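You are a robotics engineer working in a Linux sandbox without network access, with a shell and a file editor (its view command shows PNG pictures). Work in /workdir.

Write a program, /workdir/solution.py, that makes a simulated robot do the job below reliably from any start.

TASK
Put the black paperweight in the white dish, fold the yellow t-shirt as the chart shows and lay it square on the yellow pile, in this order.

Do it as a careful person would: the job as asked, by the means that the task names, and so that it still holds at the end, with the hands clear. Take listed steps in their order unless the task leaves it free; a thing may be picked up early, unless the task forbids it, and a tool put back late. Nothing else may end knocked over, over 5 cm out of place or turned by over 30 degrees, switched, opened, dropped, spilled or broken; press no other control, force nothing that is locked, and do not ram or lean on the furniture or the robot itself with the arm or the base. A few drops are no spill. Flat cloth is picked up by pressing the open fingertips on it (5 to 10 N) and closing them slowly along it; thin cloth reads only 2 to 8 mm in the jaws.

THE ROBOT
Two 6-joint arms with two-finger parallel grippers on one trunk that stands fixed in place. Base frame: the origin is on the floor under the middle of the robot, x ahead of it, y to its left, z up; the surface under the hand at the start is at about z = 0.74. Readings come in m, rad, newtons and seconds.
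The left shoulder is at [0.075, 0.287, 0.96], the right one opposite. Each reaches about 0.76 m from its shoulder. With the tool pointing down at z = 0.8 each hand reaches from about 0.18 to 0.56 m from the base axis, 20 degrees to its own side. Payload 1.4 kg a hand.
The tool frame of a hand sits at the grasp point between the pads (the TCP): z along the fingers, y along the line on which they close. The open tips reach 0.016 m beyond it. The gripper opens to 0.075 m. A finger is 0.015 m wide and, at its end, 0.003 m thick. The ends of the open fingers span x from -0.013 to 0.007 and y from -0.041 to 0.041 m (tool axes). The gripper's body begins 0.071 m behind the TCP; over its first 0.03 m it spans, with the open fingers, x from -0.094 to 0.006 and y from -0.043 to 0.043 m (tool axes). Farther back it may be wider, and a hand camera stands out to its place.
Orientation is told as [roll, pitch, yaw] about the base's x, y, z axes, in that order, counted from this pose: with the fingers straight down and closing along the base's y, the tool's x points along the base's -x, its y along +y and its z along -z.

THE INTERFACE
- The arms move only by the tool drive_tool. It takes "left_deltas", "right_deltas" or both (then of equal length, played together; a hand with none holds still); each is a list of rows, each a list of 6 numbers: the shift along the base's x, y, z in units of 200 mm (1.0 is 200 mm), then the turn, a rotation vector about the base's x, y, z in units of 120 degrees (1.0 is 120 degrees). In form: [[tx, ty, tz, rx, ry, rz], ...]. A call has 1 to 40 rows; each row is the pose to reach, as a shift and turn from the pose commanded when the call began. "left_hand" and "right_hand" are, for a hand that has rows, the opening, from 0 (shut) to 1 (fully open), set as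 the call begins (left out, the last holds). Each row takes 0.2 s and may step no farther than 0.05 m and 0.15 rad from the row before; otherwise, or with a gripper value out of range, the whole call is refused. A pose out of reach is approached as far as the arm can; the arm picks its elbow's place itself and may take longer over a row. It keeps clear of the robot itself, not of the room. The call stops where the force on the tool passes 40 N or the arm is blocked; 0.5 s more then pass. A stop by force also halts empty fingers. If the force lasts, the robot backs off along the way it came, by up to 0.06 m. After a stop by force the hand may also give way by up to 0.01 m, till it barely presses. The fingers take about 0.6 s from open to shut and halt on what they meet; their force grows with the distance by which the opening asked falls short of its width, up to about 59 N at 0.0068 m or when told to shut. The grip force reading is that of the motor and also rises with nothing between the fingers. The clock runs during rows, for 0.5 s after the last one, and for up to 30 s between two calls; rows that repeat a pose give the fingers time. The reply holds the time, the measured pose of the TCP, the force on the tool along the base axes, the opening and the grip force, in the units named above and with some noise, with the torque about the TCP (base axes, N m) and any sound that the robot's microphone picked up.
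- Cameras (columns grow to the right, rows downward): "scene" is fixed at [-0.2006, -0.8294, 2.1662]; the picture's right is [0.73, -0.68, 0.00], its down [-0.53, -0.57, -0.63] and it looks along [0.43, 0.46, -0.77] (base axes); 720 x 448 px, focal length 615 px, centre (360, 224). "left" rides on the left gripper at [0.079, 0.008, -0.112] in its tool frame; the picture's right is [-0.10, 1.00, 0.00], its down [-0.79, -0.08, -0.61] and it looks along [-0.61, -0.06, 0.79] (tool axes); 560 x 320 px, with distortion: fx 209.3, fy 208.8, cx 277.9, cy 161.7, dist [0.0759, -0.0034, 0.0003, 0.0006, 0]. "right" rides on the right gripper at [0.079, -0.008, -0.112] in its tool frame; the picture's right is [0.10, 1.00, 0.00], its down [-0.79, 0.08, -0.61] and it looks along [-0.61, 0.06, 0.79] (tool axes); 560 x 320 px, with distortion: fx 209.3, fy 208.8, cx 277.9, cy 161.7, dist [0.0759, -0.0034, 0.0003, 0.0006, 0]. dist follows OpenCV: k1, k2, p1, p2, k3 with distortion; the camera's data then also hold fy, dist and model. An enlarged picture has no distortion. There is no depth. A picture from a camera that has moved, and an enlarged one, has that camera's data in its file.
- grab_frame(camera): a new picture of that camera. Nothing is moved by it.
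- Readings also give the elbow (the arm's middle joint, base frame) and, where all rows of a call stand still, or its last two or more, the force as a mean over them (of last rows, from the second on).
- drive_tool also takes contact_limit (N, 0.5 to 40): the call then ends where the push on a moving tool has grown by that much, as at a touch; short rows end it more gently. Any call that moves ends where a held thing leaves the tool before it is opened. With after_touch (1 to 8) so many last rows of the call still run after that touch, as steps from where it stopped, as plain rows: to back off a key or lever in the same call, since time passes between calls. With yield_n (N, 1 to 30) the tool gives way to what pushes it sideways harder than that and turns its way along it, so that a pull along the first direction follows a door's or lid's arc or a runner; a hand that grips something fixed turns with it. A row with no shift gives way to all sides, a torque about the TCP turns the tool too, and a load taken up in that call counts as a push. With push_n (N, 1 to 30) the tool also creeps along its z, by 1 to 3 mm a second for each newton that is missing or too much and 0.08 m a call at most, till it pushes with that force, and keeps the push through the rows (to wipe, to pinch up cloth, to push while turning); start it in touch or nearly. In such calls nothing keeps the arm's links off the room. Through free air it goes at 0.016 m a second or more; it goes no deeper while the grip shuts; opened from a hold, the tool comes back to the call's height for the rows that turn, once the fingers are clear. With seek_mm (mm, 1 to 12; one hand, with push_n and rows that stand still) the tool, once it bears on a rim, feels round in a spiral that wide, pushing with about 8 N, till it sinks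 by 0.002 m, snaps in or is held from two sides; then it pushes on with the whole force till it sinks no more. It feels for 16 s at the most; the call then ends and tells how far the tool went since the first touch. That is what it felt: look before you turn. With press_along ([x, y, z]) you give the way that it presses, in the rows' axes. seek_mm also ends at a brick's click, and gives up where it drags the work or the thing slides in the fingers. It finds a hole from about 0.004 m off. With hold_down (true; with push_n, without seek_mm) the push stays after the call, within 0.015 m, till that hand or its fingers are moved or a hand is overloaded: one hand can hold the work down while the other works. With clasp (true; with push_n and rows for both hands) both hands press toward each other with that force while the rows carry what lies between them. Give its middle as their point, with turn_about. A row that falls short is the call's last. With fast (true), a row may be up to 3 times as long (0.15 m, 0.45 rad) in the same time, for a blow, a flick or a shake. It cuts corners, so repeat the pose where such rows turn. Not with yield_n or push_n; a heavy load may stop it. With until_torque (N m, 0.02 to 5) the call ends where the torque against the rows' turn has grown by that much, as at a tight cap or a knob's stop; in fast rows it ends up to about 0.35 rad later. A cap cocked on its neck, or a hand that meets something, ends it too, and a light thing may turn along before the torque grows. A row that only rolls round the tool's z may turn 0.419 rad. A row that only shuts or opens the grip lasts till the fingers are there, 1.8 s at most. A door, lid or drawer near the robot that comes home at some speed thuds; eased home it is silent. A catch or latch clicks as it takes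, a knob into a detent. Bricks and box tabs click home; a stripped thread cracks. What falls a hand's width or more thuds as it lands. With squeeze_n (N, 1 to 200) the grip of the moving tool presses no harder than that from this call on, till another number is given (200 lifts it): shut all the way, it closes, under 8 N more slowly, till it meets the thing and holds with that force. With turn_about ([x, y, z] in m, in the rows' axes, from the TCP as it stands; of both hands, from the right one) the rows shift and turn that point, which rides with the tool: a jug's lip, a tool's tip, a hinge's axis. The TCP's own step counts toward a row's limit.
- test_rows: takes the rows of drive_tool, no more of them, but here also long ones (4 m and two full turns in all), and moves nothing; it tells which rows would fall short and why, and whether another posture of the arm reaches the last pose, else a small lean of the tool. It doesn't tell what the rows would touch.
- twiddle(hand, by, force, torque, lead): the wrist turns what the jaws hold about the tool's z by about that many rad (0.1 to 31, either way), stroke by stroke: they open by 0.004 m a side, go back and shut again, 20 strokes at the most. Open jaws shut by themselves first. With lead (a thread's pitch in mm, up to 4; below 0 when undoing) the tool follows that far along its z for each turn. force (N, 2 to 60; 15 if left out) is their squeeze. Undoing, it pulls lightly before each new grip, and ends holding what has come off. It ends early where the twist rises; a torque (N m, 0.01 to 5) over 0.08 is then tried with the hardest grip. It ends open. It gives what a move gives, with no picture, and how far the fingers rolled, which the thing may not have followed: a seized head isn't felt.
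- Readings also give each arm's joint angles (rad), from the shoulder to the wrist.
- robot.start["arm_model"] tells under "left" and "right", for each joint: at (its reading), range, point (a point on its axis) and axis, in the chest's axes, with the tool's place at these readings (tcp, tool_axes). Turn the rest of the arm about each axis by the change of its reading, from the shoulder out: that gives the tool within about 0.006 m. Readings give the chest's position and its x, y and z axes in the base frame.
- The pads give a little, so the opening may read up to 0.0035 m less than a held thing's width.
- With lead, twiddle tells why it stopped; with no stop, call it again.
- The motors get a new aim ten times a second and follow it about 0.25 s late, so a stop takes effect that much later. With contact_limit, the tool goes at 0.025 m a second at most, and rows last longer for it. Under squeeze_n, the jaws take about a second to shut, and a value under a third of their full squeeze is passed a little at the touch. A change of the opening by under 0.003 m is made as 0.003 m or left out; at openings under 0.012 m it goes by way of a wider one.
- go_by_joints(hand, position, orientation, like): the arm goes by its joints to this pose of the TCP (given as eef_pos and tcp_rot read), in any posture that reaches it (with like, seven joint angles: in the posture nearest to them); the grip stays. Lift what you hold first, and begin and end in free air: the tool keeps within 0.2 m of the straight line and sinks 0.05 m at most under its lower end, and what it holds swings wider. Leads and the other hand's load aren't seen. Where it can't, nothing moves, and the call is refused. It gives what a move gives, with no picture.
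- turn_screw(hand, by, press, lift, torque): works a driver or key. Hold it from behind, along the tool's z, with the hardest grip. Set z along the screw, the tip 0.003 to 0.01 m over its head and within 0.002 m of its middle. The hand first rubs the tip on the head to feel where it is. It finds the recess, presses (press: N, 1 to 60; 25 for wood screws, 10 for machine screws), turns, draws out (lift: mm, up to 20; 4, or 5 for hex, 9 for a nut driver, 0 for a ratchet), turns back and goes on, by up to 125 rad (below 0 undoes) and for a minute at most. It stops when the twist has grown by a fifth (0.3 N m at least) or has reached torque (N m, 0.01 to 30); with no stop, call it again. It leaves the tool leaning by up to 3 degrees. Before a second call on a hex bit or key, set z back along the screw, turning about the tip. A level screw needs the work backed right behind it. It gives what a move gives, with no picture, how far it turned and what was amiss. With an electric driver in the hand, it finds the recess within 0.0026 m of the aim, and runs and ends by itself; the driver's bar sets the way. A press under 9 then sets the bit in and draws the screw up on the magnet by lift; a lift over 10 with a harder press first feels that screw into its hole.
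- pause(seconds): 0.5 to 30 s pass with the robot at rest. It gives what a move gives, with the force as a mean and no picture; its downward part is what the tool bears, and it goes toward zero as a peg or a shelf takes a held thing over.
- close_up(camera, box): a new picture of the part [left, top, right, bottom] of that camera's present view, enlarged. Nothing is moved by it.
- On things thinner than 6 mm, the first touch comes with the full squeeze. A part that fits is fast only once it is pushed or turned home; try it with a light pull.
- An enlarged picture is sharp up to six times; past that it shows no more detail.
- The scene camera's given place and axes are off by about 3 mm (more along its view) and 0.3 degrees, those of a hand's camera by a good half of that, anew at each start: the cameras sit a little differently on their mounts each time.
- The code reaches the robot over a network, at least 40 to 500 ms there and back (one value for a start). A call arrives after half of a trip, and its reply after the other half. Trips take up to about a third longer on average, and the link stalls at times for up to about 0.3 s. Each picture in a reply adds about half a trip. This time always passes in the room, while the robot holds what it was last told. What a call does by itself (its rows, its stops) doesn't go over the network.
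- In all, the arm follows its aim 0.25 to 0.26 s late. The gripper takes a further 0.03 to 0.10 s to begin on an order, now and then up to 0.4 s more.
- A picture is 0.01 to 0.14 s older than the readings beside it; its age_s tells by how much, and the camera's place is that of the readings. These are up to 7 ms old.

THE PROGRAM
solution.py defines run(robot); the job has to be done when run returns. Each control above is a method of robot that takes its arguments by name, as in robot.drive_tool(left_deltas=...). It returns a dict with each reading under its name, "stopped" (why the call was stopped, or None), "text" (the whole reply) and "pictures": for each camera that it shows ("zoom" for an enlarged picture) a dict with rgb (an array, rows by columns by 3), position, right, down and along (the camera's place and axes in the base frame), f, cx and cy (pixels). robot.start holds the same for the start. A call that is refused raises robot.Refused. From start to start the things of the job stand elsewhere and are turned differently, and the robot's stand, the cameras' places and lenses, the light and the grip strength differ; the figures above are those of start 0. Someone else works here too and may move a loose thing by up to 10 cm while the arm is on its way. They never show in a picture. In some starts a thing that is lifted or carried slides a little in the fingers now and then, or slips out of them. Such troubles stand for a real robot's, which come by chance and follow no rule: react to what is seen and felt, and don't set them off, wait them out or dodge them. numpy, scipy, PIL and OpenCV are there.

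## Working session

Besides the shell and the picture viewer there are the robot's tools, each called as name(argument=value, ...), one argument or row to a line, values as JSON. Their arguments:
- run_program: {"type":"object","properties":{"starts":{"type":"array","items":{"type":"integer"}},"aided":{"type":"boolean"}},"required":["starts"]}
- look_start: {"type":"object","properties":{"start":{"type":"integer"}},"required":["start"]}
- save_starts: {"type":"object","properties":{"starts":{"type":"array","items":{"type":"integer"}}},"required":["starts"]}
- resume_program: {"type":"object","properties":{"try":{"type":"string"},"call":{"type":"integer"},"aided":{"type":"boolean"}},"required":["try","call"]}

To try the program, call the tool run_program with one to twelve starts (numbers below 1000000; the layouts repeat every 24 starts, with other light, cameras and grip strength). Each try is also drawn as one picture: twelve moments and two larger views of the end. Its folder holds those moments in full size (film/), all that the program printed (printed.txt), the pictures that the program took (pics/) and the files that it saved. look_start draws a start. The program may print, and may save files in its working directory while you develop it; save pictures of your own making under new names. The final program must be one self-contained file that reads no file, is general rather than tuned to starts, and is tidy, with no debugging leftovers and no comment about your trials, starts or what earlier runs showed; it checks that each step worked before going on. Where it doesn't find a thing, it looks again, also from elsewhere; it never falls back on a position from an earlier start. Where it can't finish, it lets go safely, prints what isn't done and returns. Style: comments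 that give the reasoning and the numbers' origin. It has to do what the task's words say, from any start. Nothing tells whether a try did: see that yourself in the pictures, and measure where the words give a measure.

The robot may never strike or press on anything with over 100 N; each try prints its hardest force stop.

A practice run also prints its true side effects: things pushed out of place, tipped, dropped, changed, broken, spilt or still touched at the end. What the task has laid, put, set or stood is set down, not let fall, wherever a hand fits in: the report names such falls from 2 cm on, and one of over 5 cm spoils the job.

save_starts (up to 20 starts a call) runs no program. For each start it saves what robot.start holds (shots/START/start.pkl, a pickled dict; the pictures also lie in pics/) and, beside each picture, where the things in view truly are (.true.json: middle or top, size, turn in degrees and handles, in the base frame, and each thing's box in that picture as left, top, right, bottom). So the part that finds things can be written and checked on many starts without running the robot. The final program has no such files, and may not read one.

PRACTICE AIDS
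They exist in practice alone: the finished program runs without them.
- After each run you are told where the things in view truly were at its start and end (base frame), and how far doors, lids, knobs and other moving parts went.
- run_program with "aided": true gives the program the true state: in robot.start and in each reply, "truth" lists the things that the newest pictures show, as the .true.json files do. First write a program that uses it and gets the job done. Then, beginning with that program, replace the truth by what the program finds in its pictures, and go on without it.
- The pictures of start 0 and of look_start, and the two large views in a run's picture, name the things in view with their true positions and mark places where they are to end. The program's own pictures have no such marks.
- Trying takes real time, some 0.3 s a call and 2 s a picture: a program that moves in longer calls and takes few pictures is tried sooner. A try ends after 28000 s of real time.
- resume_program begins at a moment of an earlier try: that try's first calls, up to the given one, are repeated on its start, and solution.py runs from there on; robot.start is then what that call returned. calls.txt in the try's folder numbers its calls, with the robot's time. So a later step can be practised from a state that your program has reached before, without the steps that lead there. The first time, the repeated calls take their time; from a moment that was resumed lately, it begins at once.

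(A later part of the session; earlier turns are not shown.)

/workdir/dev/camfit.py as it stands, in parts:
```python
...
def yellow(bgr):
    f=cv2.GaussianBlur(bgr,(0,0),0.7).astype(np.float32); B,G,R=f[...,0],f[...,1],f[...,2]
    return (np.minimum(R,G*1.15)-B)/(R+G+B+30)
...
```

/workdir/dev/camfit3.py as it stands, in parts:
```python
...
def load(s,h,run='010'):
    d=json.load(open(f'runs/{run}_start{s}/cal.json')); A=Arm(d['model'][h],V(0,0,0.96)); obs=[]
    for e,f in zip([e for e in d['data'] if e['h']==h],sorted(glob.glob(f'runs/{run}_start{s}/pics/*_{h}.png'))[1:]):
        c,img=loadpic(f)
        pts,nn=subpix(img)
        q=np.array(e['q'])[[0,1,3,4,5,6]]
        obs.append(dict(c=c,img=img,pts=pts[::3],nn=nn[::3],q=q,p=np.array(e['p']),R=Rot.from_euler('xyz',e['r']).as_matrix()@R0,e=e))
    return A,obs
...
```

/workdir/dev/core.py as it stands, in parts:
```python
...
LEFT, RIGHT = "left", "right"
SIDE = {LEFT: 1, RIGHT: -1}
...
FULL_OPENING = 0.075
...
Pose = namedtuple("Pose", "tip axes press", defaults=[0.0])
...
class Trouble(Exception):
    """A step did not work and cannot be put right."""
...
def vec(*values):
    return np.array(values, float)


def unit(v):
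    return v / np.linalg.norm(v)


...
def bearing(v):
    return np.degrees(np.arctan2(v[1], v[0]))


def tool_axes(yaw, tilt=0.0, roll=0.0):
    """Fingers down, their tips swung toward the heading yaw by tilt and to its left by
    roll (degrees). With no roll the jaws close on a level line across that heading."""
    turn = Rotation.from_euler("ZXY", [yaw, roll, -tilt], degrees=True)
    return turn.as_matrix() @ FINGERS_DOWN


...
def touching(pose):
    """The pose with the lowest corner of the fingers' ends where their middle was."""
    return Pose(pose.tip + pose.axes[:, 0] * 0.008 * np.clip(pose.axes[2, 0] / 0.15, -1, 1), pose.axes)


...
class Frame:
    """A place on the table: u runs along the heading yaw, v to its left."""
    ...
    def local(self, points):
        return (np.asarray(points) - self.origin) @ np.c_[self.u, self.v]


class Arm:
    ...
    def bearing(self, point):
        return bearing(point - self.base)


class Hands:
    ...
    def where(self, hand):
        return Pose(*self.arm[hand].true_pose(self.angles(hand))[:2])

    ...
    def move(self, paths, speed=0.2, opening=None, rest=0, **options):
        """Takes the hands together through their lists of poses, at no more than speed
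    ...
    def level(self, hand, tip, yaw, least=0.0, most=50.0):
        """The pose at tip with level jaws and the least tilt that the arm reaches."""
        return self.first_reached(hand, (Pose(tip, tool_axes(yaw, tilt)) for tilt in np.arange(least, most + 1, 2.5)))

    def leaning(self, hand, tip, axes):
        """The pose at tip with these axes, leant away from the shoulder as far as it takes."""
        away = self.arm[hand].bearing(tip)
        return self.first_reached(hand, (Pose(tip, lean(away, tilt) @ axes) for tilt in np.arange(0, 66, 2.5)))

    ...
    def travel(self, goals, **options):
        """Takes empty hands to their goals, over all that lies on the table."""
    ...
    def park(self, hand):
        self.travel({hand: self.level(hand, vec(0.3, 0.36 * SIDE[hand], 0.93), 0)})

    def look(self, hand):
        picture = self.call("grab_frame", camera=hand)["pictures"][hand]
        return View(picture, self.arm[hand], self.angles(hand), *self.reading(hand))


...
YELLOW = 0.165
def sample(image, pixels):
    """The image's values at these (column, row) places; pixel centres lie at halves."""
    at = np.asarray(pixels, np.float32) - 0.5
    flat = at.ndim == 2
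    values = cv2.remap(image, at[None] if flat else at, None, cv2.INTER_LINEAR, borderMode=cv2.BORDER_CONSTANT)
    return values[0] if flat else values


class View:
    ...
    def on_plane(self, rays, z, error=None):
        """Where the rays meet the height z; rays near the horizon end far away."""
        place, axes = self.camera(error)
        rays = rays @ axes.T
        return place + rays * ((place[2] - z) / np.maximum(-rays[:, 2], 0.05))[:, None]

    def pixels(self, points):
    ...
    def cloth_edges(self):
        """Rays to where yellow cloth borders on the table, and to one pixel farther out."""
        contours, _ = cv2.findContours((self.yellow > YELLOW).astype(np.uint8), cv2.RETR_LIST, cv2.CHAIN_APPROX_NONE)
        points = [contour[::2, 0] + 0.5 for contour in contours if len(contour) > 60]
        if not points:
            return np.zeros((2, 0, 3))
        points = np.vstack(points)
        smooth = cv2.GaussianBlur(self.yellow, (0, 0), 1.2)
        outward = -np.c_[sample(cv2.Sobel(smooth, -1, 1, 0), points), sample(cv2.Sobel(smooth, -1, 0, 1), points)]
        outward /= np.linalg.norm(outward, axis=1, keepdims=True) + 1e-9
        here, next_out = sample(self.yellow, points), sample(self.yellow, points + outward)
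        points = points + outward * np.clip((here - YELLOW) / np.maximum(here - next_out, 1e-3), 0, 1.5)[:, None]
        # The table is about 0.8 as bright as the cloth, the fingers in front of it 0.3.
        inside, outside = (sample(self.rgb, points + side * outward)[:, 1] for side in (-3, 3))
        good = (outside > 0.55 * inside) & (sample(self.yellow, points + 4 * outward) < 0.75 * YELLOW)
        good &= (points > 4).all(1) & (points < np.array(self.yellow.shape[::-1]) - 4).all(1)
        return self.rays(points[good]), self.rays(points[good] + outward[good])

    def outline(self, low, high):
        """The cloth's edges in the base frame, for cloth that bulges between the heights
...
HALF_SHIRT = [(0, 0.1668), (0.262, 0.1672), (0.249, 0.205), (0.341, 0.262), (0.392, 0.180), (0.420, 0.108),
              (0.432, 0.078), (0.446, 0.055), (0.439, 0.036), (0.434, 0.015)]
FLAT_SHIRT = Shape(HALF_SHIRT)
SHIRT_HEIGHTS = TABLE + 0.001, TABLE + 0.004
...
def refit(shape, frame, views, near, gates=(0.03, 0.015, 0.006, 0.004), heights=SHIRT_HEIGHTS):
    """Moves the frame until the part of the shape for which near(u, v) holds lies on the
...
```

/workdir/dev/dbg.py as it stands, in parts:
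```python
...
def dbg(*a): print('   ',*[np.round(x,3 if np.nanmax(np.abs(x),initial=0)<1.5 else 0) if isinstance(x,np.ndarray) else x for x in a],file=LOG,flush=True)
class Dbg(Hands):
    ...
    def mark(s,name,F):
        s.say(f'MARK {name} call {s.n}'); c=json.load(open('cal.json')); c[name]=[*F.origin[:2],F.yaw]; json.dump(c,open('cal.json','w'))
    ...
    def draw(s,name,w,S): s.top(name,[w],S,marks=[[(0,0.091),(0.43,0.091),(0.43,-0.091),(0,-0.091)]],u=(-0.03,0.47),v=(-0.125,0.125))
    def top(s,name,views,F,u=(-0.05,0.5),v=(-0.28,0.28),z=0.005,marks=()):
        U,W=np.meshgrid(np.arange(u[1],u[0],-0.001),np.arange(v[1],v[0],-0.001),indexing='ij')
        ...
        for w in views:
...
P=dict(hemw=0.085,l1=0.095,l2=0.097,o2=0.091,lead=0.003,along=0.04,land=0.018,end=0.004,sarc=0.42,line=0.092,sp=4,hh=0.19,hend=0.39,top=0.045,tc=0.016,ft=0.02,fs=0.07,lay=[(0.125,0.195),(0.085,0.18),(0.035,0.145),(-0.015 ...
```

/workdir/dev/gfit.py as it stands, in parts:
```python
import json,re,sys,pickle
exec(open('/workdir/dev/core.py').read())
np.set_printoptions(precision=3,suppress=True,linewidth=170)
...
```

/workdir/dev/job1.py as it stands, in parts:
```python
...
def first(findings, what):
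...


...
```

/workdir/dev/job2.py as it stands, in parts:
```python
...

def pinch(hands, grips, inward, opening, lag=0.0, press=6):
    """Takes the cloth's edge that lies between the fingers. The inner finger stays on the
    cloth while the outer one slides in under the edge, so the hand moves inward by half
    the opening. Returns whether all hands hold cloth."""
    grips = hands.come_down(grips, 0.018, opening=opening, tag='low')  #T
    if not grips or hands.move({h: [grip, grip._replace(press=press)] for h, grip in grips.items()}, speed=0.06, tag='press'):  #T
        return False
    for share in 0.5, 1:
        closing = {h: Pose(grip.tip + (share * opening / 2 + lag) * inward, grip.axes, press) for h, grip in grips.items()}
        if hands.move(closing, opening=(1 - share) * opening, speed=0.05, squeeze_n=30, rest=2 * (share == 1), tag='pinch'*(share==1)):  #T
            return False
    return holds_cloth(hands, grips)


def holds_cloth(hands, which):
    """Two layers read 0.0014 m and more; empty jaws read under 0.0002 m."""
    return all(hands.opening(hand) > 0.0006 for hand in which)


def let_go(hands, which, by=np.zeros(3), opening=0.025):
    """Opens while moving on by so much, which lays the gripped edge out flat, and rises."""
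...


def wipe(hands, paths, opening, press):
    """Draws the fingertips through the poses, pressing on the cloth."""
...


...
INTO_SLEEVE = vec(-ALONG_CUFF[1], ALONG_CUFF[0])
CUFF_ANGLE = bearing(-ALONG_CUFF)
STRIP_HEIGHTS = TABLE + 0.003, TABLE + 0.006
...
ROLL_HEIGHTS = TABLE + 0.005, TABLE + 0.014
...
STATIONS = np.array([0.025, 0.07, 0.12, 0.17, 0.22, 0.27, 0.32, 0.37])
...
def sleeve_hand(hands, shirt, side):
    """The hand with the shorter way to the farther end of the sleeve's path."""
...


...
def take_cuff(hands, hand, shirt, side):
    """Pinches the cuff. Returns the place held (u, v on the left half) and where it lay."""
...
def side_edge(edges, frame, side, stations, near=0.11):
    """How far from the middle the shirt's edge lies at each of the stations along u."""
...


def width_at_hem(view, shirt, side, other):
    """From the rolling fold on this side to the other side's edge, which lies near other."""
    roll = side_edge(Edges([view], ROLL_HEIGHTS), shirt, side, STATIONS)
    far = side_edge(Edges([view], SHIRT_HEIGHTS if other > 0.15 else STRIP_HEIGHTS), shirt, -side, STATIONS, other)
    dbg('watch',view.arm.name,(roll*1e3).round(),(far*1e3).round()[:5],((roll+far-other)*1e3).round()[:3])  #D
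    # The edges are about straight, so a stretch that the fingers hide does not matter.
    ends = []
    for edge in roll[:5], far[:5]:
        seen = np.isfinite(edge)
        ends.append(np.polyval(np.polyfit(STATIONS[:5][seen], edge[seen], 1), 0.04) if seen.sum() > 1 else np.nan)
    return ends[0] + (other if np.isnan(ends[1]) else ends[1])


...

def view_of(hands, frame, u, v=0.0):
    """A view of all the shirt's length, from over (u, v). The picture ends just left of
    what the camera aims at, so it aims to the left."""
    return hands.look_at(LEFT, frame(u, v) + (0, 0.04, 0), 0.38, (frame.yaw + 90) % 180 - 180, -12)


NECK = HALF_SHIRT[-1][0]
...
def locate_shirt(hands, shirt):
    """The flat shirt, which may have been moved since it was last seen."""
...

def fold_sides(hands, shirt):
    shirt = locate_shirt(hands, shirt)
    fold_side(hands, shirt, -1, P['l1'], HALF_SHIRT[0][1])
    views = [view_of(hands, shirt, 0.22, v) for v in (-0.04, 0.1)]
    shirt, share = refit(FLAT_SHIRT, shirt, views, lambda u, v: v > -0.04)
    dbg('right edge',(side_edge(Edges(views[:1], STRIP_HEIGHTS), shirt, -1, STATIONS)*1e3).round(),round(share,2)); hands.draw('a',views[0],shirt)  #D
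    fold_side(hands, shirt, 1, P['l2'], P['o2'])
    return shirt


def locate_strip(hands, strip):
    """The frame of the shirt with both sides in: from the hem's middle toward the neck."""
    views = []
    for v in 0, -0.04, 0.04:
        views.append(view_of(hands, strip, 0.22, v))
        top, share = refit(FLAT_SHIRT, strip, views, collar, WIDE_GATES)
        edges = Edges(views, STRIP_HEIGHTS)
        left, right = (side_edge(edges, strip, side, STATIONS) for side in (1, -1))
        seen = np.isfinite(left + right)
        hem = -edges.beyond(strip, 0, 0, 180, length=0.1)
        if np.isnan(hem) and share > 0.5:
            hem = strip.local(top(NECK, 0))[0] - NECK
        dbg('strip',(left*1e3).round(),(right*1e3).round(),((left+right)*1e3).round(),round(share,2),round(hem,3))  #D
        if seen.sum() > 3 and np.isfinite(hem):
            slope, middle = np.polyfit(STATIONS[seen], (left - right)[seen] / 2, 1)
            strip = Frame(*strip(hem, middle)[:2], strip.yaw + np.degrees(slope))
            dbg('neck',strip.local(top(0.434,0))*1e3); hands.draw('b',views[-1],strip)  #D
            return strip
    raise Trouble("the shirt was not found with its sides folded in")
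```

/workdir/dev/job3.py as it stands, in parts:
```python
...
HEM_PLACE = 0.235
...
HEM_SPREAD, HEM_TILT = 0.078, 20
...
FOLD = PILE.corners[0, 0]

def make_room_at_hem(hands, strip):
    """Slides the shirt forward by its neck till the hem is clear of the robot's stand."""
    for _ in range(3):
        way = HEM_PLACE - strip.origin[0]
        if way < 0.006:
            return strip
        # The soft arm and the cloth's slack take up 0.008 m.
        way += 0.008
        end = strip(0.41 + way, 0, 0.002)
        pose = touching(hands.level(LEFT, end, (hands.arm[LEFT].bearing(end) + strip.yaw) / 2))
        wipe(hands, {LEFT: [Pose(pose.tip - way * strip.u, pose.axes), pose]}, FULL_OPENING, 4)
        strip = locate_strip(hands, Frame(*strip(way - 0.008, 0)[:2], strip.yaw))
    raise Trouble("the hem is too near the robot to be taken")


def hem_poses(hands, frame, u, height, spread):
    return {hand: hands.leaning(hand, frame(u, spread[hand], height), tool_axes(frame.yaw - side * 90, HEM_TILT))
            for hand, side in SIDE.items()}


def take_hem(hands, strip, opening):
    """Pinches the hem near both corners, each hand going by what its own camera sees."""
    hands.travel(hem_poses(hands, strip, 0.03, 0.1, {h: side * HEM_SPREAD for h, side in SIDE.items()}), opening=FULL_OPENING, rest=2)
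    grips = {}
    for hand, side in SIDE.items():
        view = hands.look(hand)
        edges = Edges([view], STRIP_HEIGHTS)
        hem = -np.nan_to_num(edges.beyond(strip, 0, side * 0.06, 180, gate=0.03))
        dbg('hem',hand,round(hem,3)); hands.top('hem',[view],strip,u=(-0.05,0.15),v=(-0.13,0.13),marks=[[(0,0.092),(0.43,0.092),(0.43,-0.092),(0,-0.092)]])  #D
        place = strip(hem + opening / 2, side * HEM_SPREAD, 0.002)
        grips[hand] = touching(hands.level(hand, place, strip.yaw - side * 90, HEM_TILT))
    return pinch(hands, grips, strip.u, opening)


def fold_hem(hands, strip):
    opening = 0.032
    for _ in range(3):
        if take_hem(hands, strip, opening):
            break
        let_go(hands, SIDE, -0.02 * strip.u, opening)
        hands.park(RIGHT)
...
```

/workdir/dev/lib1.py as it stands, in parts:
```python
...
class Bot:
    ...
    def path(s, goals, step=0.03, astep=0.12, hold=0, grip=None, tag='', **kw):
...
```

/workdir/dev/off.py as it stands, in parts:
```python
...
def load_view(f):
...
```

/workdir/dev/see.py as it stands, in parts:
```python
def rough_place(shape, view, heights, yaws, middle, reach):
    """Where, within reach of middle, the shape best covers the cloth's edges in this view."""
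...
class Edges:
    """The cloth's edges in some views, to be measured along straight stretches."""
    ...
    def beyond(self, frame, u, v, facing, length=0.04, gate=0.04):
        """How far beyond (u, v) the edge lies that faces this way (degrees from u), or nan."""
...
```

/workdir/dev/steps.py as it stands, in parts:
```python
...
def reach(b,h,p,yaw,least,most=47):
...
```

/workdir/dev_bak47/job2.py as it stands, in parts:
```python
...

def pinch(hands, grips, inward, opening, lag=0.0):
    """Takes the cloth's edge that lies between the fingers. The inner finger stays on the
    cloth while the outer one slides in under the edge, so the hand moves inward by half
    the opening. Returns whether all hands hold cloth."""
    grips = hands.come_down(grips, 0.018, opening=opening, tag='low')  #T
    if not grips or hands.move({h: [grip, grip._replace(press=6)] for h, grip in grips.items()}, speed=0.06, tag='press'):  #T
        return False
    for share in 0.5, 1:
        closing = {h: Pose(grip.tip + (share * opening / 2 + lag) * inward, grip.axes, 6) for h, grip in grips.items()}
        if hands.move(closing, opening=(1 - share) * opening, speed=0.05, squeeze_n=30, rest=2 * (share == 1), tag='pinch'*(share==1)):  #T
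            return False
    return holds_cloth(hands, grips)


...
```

View /tmp/sheet.png

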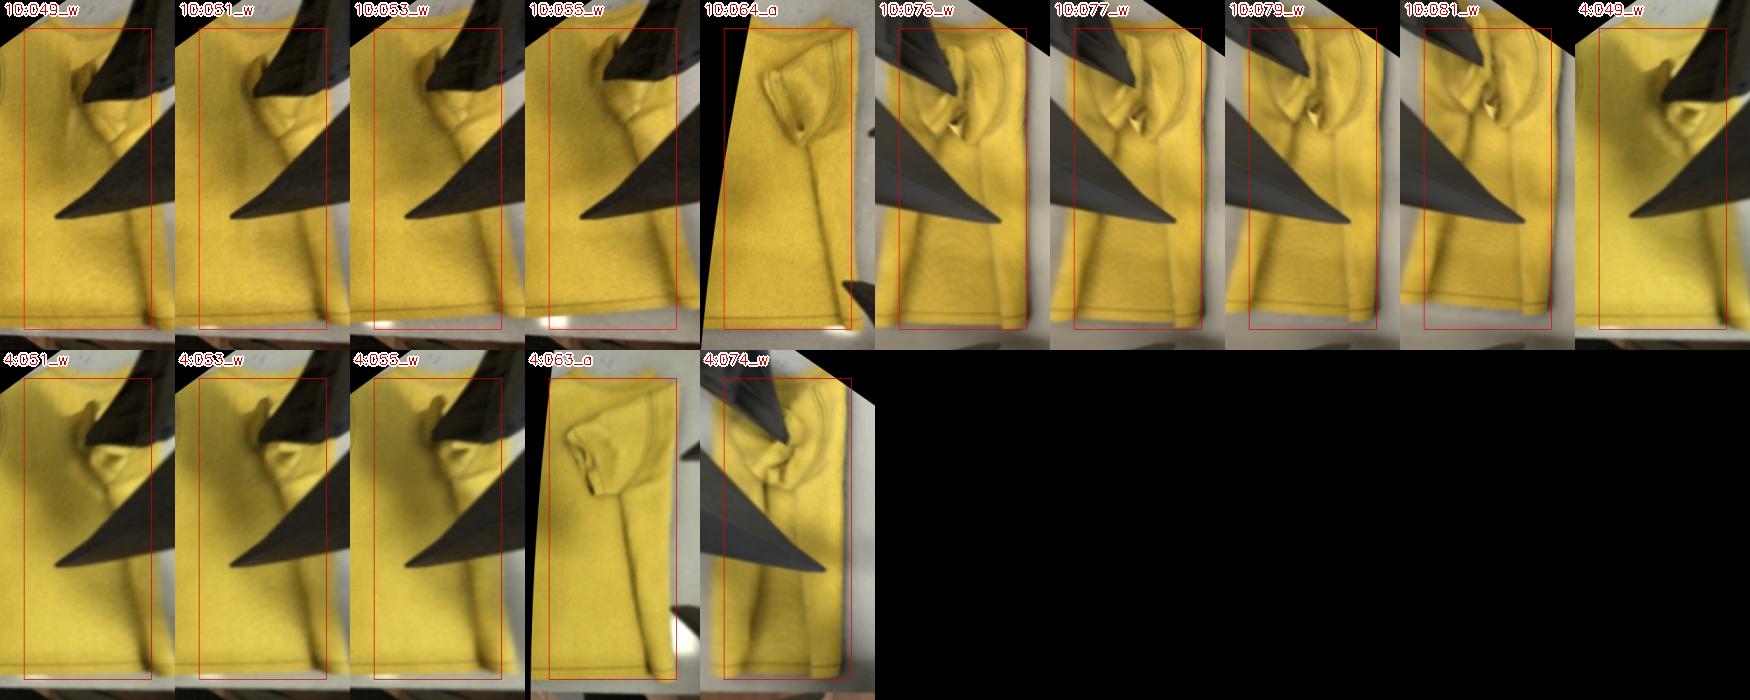

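```bash
cd /workdir; for d in runs/04[0-3]_start* runs/038_start*; do echo "$d $(grep -hE 'excess|right edge|strip \[' $d/log.txt | sed 's/\.\([] ]\)/\1/g; s/  */ /g; s/\[ /[/g; s/nan/-/g' | awk '/excess/{printf "%s ",$2} /right edge/{printf "| %s %s %s | ",$3,$6,$10} /strip/{if(!s){s=1;n=split($0,a,"] ");printf "| %s",a[3]}}') $(grep -h VERD $d/log.txt | head -1 | sed 's/.*neck//; s/, /,/g' | cut -c1-40)"; done | sed 's/runs\///'
```

```text
040_start7  
041_start4   [108. -33.] own [[82,32],[43,-67],[58,6
042_start0 | [91 85 83] | | [- - - - - - 183 184 
042_start1  
042_start10 | [91 84 91] | | [- - 183 184 183 183 181 183  [117. -12.] own [[72,67],[51,-88],[42,2
042_start2 | [- - 99] | | [- - - - - - 185 188  [118. -39.] own [[91,58],[62,-58],[60,3
042_start3 | [- 102 87] | | [- - - - - - - 175  [108. -25.] own [[52,110],[68,-48],[41,
042_start5 | [84 84 85] | | [- - - - - - 186 189 
042_start7 | [- 81 91] | | [- - - 156 158 164 172 179 
042_start9 | [91 85 79] | | [- - - - - - - 177 
043_start0 3.6 | [101 91 69] | 16.5 -3.3 | [187 - 179 177 172 168 166 163  [108.   6.] own [[68,107],[69,-33],[36,
043_start1 26.9 7.1 6.3 5.0 | [101 93 79] | 26.2 3.7 | [187 - 183 179 179 176 176 173 
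043_start3 16.1 4.2 -0.1 | [102 90 64] | 16.8 -2.1 | [190 - 181 178 176 170 - 161 
043_start5 -10.6 | [88 83 71] | 5.2 0.3 | [190 - 182 178 175 169 170 170  [104.  12.] own [[67,98],[67,-57],[35,2
043_start6 13.0 8.8 -4.4 | [97 88 77] | 4.5 3.3 | [196 192 189 186 181 177 174 172  [117.   6.] own [[76,95],[63,-56],[43,4
043_start7 -8.9 | [89 83 87] | -1.7 | [- - 181 179 175 175 176 176  [117.  21.] own [[65,92],[78,-43],[61,3
043_start8 2.0 | [101 94 78] | 21.1 21.3 15.4 11.5 | [192 - 186 184 183 181 176 176  [100.  27.] own [[54,90],[62,-31],[44,3
043_start9 4.2 3.0 | [103 93 76] | 28.8 11.2 -1.7 | [187 - 180 179 174 172 170 165  [119.   0.] own [[83,110],[34,-43],[98,
038_start2 | [139 115 75] | | [- - 241 232 219 204 - 176 
038_start3 | [119 105 82] | | [198 197 191 189 185 181 180 178  [116.  39.] own [[81,94],[116,0],[159,-
038_start4 | [99 90 100] | | [176 175 179 180 182 184 192 -  [ 88. -25.] own [[102,74],[85,-43],[48,
038_start5 | [108 100 88] | | [214 - 201 194 190 188 186 - 
```

```bash
cd /workdir; cat dev/off.py | cut -c1-200; ls runs/044_start3/*.pkl | xargs -n1 basename | tr '\n' ' '
```

```text
import sys,json,glob,pickle,time
sys.path.insert(0,'/workdir/dev')
from core import *
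np.set_printoptions(precision=4, suppress=True, linewidth=170)
def truth(s,name):
    for c in ('scene','left','right'):
        r=[o for o in json.load(open(f'/workdir/shots/{s}/pics/000_{c}.true.json'))['things'] if o['name']==name]
        if r: return max(r,key=lambda o:o.get('centre',[0,0,0])[2])
def true_shirt(T):
    c=np.array(T['own_corners']); o=(c[0]+c[1])/2; return Frame(o[0],o[1],bearing((c[2]+c[3])/2-o))
def loadpic(f):
    c={k:(np.array(v) if isinstance(v,list) else v) for k,v in json.load(open(f[:-4]+'.json')).items()}; c['rgb']=cv2.imread(f)[...,::-1].copy(); return c
def views010(s):
    d=json.load(open(f'/workdir/runs/010_start{s}/cal.json')); V={}
    for h in SIDE:
        A=Arm(h,d['model'][h],vec(0,0,0.96)); V[h]=[]
        for e,f in zip([e for e in d['data'] if e['h']==h],sorted(glob.glob(f'/workdir/runs/010_start{s}/pics/*_{h}.png'))[1:]):
            V[h].append(View(loadpic(f),A,np.array(e['q'])[A.joints],np.array(e['p']),Rotation.from_euler('xyz',e['r']).as_matrix()@FINGERS_DOWN))
    return V
def run_arms(d):
    c=json.load(open(f'{d}/cal.json')); A={h:Arm(h,c['model'][h],vec(0,0,0.96)) for h in SIDE}; return A,c
def view_from(d,f,h=None):
    """rebuild a View of a saved picture of run d"""
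    h=h or f[:-4].split('_')[-1]; s=int(d.split('start')[-1]); A,c=run_arms(d); arm=A[h]
    p0=loadpic(f'{d}/pics/000_{h}.png'); pic=loadpic(f)
    tcp0,tool0,_=arm.read_pose(arm.zero); R=lambda p:np.c_[p['right'],p['down'],p['along']]
    tool=Rotation.from_matrix(R(pic)@(tool0.T@R(p0)).T).as_matrix(); tcp=pic['position']-tool@tool0.T@(p0['position']-tcp0)
    q,m=arm.solve(Pose(tcp+tool@TIP,tool),arm.mid); arm.error=np.array(c['error'][h])
    return View(pic,arm,q,tcp,tool),Frame(*c['S'])
def show_edges(w,F,shape=None,u=(-0.05,0.5),v=(-0.32,0.32),z=0.003,heights=SHIRT_HEIGHTS,extra=()):
    U,W=np.meshgrid(np.arange(u[1],u[0],-0.001),np.arange(v[1],v[0],-0.001),indexing='ij')
    im=np.clip(sample(w.rgb,w.pixels(F.origin+U[...,None]*F.u+W[...,None]*F.v+z*UP)),0,255).astype(np.uint8)[...,::-1].copy()
    px=lambda L:np.c_[(v[1]-L[:,1])*1e3,(u[1]-L[:,0])*1e3].round().astype(np.int32)
    if shape is not None: cv2.polylines(im,[px(shape.corners)],True,(0,0,255),1)
    for G in extra: cv2.polylines(im,[px(F.local(np.array([G(*c) for c in shape.corners])))],True,(0,160,0),1)
    p,n,_=w.outline(*heights)
    for a,b_ in zip(px(F.local(p)),px(F.local(p+0.006*n))): cv2.line(im,tuple(map(int,a)),tuple(map(int,b_)),(255,0,0),1)
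    return im

def load_view(f):
    d=pickle.load(open(f,'rb')); A=Arm(d['h'],d['model'],vec(0,0,0.96)); A.error=d['error'].copy(); w=View(d['pic'],A,d['q'],d['tcp'],d['tool']); w.truth=d['truth']; w.read=d['tcp'],d['tool']; return 
002_left.pkl 003_right.pkl 005_left.pkl 006_right.pkl 008_left.pkl 009_right.pkl 011_left.pkl 012_right.pkl 015_right.pkl 017_right.pkl 019_right.pkl 021_right.pkl 028_right.pkl 035_right.pkl 038_left.pkl 041_left.pkl 049_right.pkl 051_right.pkl 053_right.pkl 059_left.pkl 061_left.pkl 064_left.pkl 072_right.pkl 074_right.pkl 080_left.pkl 084_left.pkl 087_left.pkl 088_right.pkl 096_left.pkl 097_right.pkl 099_left.pkl 100_right.pkl 107_left.pkl 110_right.pkl 112_right.pkl 118_left.pkl 126_left.pkl 128_left.pkl 129_right.pkl 131_left.pkl 132_right.pkl 138_right.pkl 
```

```bash
cd /workdir; python3 - <<'E'
import sys; sys.path.insert(0,'dev')
from off import *
out=[]
for n in ('049','051','053'):
    w=load_view(f'runs/044_start3/{n}_right.pkl'); im=np.clip(w.rgb*2,0,255).astype(np.uint8)[...,::-1].copy()
    px=w.pixels(w.on_plane(w.edge_rays,0.745))
    for p in px: cv2.circle(im,tuple(p.astype(int)),1,(255,0,0),-1)
    out.append(im); print(np.percentile(w.rgb,[50,90,97]))
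    if n=='053': print(np.c_[np.arange(240,320,6),w.rgb[240:320:6,400].round(),(w.yellow[240:320:6,400]*100).round()].astype(int).tolist())
cv2.imwrite('/tmp/sheet.png',np.hstack(out))
E
```

```text
[35.1162 81.4842 85.9237]
[31.0726 73.1339 77.2753]
[30.0985 71.1811 75.2701]
[[240, 22, 25, 26, -4], [246, 24, 26, 28, -4], [252, 24, 27, 29, -5], [258, 26, 27, 29, -3], [264, 23, 24, 27, -4], [270, 22, 23, 25, -4], [276, 15, 17, 17, -4], [282, 13, 15, 16, -3], [288, 15, 16, 17, -3], [294, 11, 14, 12, -2], [300, 6, 6, 7, 0], [306, 1, 2, 1, 1], [312, 3, 3, 3, 0], [318, 1, 2, 2, -1]]
```

View /tmp/sheet.png

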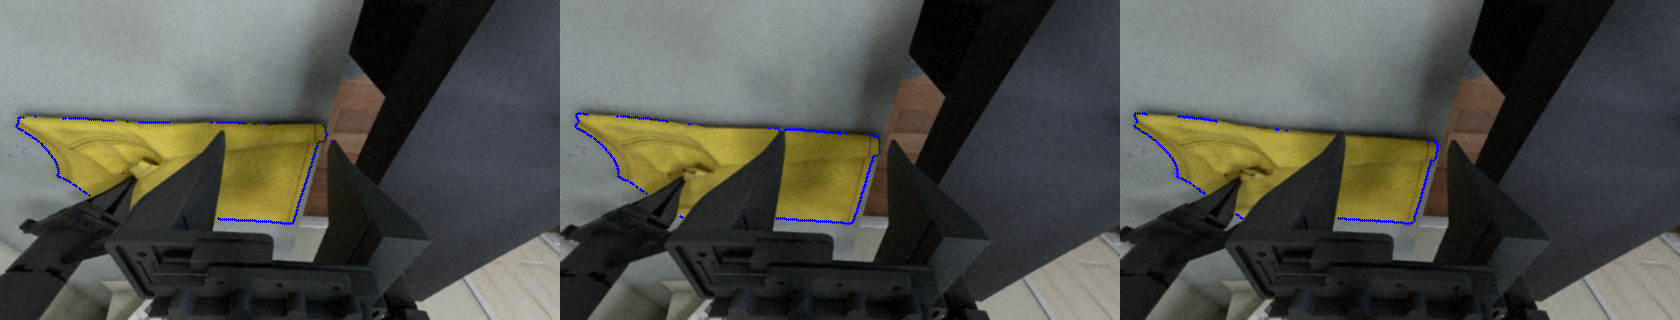

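```bash
cd /workdir; python3 - <<'E'
import re
def sub(f,a,b):
    s=open(f).read(); assert s.count(a)==1,(f,a,s.count(a)); open(f,'w').write(s.replace(a,b))
c='dev/core.py'
sub(c,'''        # The table is about 0.8 as bright as the cloth, the fingers in front of it 0.3.
        inside, outside = (sample(self.rgb, points + side * outward)[:, 1] for side in (-3, 3))
        good = (outside > 0.55 * inside) & (sample(self.yellow, points + 4 * outward) < 0.75 * YELLOW)
''','''        # The table is about 0.8 as bright as the cloth, the fingers in front of it 0.3.
        # A roll of cloth has a shadow beside it, up to 8 pixels wide.
        inside, good = sample(self.rgb, points - 3 * outward)[:, 1], False
        for way in 3, 8:
            good = good | ((sample(self.rgb, points + way * outward)[:, 1] > 0.55 * inside)
                           & (sample(self.yellow, points + (way + 1) * outward) < 0.75 * YELLOW))
''')
j='dev/job2.py'
sub(j,'''def pinch(hands, grips, inward, opening, lag=0.0, press=6):''','''def pinch(hands, grips, inward, opening, lag=0.0):''')
sub(j,'''    the opening. Returns whether all hands hold cloth."""''','''    the opening, and by the lag that the cloth's resistance gives it. Returns whether all
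    hands hold cloth."""''')
sub(j,"grip._replace(press=press)] for","grip._replace(press=6)] for")
s=open(j).read()
a=s.index("    for share in 0.5, 1:\n"); b=s.index("def holds_cloth")
s=s[:a]+'''    for share in 0.5, 1, 1:
        closing = {h: Pose(grip.tip + (share * opening / 2 + lag) * inward, grip.axes, 6) for h, grip in grips.items()}
        stopped = hands.move(closing, opening=(1 - share) * opening, speed=0.05, squeeze_n=30, rest=2 * (share == 1), tag='pinch'*(share==1))  #T
        # Layers that shift between the closing jaws can end a call; the closing goes on.
        if share == 1 and not stopped:
            return holds_cloth(hands, grips)
    return False


'''+s[b:]
a=s.index("def width_at_hem"); b=s.index("def view_of")
s=s[:a]+'''def near_hem(edge):
    """An edge's distance from the middle 0.04 m from the hem, or nan. Edges are about
    straight, so a stretch that the fingers hide does not matter."""
    seen = np.isfinite(edge) & (STATIONS < 0.25)
    return np.polyval(np.polyfit(STATIONS[seen], edge[seen], 1), 0.04) if seen.sum() > 1 else np.nan


def roll_at_hem(view, shirt, side, other):
    """How far out the rolling fold is. The other side's edge is known to lie at other,
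    and tells how far the shirt has slid."""
    roll = side_edge(Edges([view], ROLL_HEIGHTS), shirt, side, STATIONS)
    far = side_edge(Edges([view], SHIRT_HEIGHTS if other > 0.15 else STRIP_HEIGHTS), shirt, -side, STATIONS, other)
    dbg('watch',view.arm.name,(roll*1e3).round(),(far*1e3).round()[:5],round(other*1e3),'hem',round(1e3*Edges([view],SHIRT_HEIGHTS).beyond(shirt,0,side*0.03,180),0))  #D
    return near_hem(roll) + np.nan_to_num(near_hem(far) - other)


def fold_side(hands, shirt, side, other):
    """Draws the sleeve over to its mirror image about the fold's line; the side follows.
    Before it is let go, the other hand watches the hem's end come in to the line."""
    hand, mirror = sleeve_hand(hands, shirt, side), vec(1, side)
    watcher = LEFT if hand == RIGHT else RIGHT
    hands.park(watcher)
    place, start = take_cuff(hands, hand, shirt, side)
    radius = place[1] - P['line']
    # The bend takes up 0.005 m. The hem's end is left too wide, as it can only be drawn in.
    end = vec(place[0] + P['end'], P['line'] - radius + 0.005)
    # The second sleeve lands on the first.
    landing = P['land'] + 0.002 * side

    def pose(place, height, share=1):
        tip, yaw = shirt(*place * mirror, height), shirt.yaw + side * CUFF_ANGLE * (1 - 2 * share)
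        with suppress(OutOfReach):
            return touching(hands.level(hand, tip, yaw))
        return touching(hands.leaning(hand, tip, tool_axes(yaw, 30)))

    # A low arc peels the side over; a high one would lift the body and drag it along.
    arc = (0.1, 0.13, 0.4), (0.3, 0.25, 0.8), (0.5, 0.29, 1), (0.7, 0.22, 1), (0.9, 0.08, 1), (1, 0, 1)
    path = [pose(start + share * (end - start), arch * radius + rise * landing, share) for share, arch, rise in arc]
    hands.move({hand: path}, speed=0.12, tag='over')  #T
    # The watcher keeps clear of the robot's stand, and on its own side of the other arm.
    outward = vec(1, SIDE[watcher], 1)
    post = np.maximum(shirt(0.08, SIDE[watcher] * 0.15, 0.16) * outward, (0.27, 0.02, 0)) * outward
    hands.travel({watcher: hands.leaning(watcher, post, tool_axes(shirt.yaw - SIDE[watcher] * 90, 5))},
                 opening=FULL_OPENING, rest=2)
    # A step toward the collar swings the fold, and draws its end in by up to twice as much.
    # About 0.025 m is usual; beyond 0.04 m it would only drag the shirt.
    drawn = 0.0
    for _ in range(5):
        view = hands.look(watcher)
        excess = np.nan_to_num(roll_at_hem(view, shirt, side, other) - P['hemw'], nan=2 * (P['usual'] - drawn))
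        dbg('excess',round(excess*1e3,1)); hands.draw('w',view,shirt)  #D
        if excess < 0.004 or drawn > P['most']:
            break
        step = np.clip(excess / 2, 0.005, 0.012)
        drawn += step
        # Lifted off the body, the side does not rub on it.
        hop = [pose(end + (share * step, 0.006), landing + P['hop']) for share in (0, 1)]
        end[0] += step
        hands.move({hand: hop + [pose(end, landing)]}, speed=0.08, rest=1, tag='more')  #T
    hands.park(watcher)
    let_go(hands, [hand], 0.035 * (shirt(*INTO_SLEEVE * (-1, side)) - shirt.origin))
    hands.park(RIGHT)


'''+s[b:]
a=s.index("def fold_sides"); b=s.index("def locate_strip")
s=s[:a]+'''def fold_sides(hands, shirt):
    shirt = locate_shirt(hands, shirt)
    fold_side(hands, shirt, -1, HALF_SHIRT[0][1])
    views = [view_of(hands, shirt, 0.22, v) for v in (-0.04, 0.1)]
    shirt, share = refit(FLAT_SHIRT, shirt, views, lambda u, v: v > -0.04)
    edge = side_edge(Edges(views[:1], STRIP_HEIGHTS), shirt, -1, STATIONS)
    dbg('right edge',(edge*1e3).round(),round(share,2)); hands.draw('a',views[0],shirt)  #D
    # From the other side, where the watcher is, the roll's foot shows 0.006 m farther in.
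    fold_side(hands, shirt, 1, np.nan_to_num(near_hem(edge), nan=0.088) - 0.006)
    return shirt


'''+s[b:]
open(j,'w').write(s)
sub(j,'''    """The frame of the shirt with both sides in: from the hem's middle toward the neck."""''','''    """The frame of the shirt with both sides in, along the middle between them from the
    hem on, and how far to the left of that the neck lies."""''')
sub(j,'''            return strip
    raise Trouble("the shirt was not found with its sides''','''            return strip, strip.local(top(NECK, 0))[1] * (share > 0.5)
    raise Trouble("the shirt was not found with its sides''')

j='dev/job3.py'
s=open(j).read()
a=s.index("def make_room_at_hem"); 
s=s[:a]+'''def make_room_at_hem(hands, strip):
    """Slides the shirt forward by its neck till the hem is clear of the robot's stand.
    Returns what locate_strip finds then."""
    for _ in range(4):
        strip, neck = locate_strip(hands, strip)
        way = HEM_PLACE - strip.origin[0]
        if way < 0.006:
            return strip, neck
        # The soft arm and the cloth's slack take up 0.008 m.
        end = strip(0.418 + way, 0, 0.002)
        pose = touching(hands.level(LEFT, end, (hands.arm[LEFT].bearing(end) + strip.yaw) / 2))
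        wipe(hands, {LEFT: [Pose(pose.tip - (way + 0.008) * strip.u, pose.axes), pose]}, FULL_OPENING, 4)
        strip = Frame(*strip(way, 0)[:2], strip.yaw)
    raise Trouble("the hem is too near the robot to be taken")


def side_by_side(frame, u, height, spread, lead, pull):
    """The fingertips of both hands on an edge that they pull this way (along u, up). The
    left hand is ahead by lead, the right one behind by as much."""
    lead = lead * unit(vec(*pull))
    return {hand: frame(u + side * lead[0], spread[hand], height + side * lead[1]) for hand, side in SIDE.items()}


def hem_poses(hands, frame, u, height, spread, lead=0.0):
    # On its way over, the hem points away from about 0.17 m up the shirt.
    tips = side_by_side(frame, u, height, spread, lead, (u - 0.17, height))
    return {hand: hands.leaning(hand, tips[hand], tool_axes(frame.yaw - side * 90, HEM_TILT)) for hand, side in SIDE.items()}


def take_hem(hands, strip, opening):
    """Pinches the hem near both corners, each hand going by what its own camera sees.
    Returns the lead that keeps both sides equally taut, or None."""
    hands.travel(hem_poses(hands, strip, 0.03, 0.1, {h: side * HEM_SPREAD for h, side in SIDE.items()}),
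                 opening=FULL_OPENING, rest=2)
    grips, hem = {}, {}
    for hand, side in SIDE.items():
        view = hands.look(hand)
        hem[hand] = -np.nan_to_num(Edges([view], STRIP_HEIGHTS).beyond(strip, 0, side * 0.06, 180, gate=0.03))
        dbg('hem',hand,round(hem[hand],3))  #D
        place = strip(hem[hand] + opening / 2, side * HEM_SPREAD, 0.002)
        grips[hand] = touching(hands.level(hand, place, strip.yaw - side * 90, HEM_TILT))
    return (hem[RIGHT] - hem[LEFT]) / 2 if pinch(hands, grips, strip.u, opening) else None


def fold_hem(hands, strip):
    opening = 0.032
    for _ in range(3):
        strip, neck = make_room_at_hem(hands, strip)
        hands.shirt(); hands.mark('strip',strip)  #D
        lead = take_hem(hands, strip, opening)
        if lead is not None:
            break
        let_go(hands, SIDE, -0.02 * strip.u, opening)
        hands.park(RIGHT)
    else:
        raise Trouble("the hem could not be pinched")

    spread = {hand: strip.local(hands.where(hand).tip)[1] + side * 0.003 for hand, side in SIDE.items()}
    dbg('lead',round(lead,4),'neck',round(neck,4))  #D

    def carry(frame, waypoints):
        poses = [hem_poses(hands, frame, u, height, spread, lead) for u, height in waypoints]
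        hands.move({hand: [pose[hand] for pose in poses] for hand in SIDE}, speed=0.12, rest=1, tag='hem')  #T

    # Lifting the hem draws the shirt nearer, which brings the collar into reach.
    under = 0.26 - strip.origin[0]
    carry(strip, [(opening, 0.03), (under, 0.12), (under, P['hh'])])
    strip = Frame(*strip(under + 0.312 - NECK, 0)[:2], strip.yaw)
    for waypoints in [(0.22, 0.187), (0.3, 0.14)], [(0.36, 0.085)]:
        carry(strip, waypoints)
        views = [hands.look(hand) for hand in SIDE]
        seen, share = refit(FLAT_SHIRT, strip, views, collar)
        dbg('collar',strip.local(seen(NECK,0))*1e3,round(seen.yaw-strip.yaw,1),round(share,2))  #D
        if share > 0.4:
            strip = Frame(*(seen(NECK, 0) - NECK * strip.u - neck * strip.v)[:2], strip.yaw)
    carry(strip, [(P['hend'], 0.036)])
    let_go(hands, SIDE, 0.035 * strip.u)
    return Frame(*strip(0.215 - FOLD, 0)[:2], strip.yaw)
'''
open(j,'w').write(s)
E
python3 - <<'E'
import sys; sys.path.insert(0,'/workdir/dev')
import core; from off import *
exec(open('/workdir/dev/see.py').read(),core.__dict__); core.dbg=lambda *a:None
for s in (1,3,4,9,10,11,24):
    d=f'/workdir/runs/044_start{s}'; c=json.load(open(d+'/cal.json')); Q=Frame(*c['pile']); fs=sorted(glob.glob(d+'/*.pkl'))
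    f=fs[-6]; w=load_view(f); r=[]
    for off in ((0,0),(0.05,0.04)):
        p=core.rough_place(core.PILE,w,core.PILE_HEIGHTS,Q.yaw+np.arange(-15,16,5),Q.origin+[*off,0],0.13); p,sh=core.refit(core.PILE,p,[w],core.everywhere,(0.02,0.01,0.006),core.PILE_HEIGHTS)
        r+=[(Q.local(p.origin)*1e3).round(),round(p.yaw-Q.yaw,1),round(sh,2)]
    print(s,f[-13:],*r)
    if s in (1,4,24): cv2.imwrite(f'/tmp/l{s}.png',np.clip(w.rgb*200/np.percentile(w.rgb,97),0,255)[...,::-1])
cv2.imwrite('/tmp/sheet.png',np.hstack([cv2.imread(f'/tmp/l{s}.png') for s in (1,4,24)]))
E
```

```text
1 /130_left.pkl [ 1. 10.] 8.1 0.2 [ 87. 163.] -5.3 0.2
3 /126_left.pkl [ 2. -8.] -2.7 0.47 [ 2. -8.] -2.7 0.47
4 /126_left.pkl [-3. -1.] -3.3 0.28 [-3. -1.] -3.3 0.28
9 /124_left.pkl [-4. 10.] 0.2 0.37 [-4. 10.] 0.2 0.37
10 /134_left.pkl [-11.   4.] -3.8 0.43 [-11.   4.] -3.8 0.43
11 /128_left.pkl [22. 13.] 5.1 0.22 [ 20. 136.] 5.2 0.17
24 /124_left.pkl [0. 2.] -0.8 0.5 [0. 2.] -0.8 0.5[ WARN:0@0.290] global loadsave.cpp:1063 imwrite_ Unsupported depth image for selected encoder is fallbacked to CV_8U.
```

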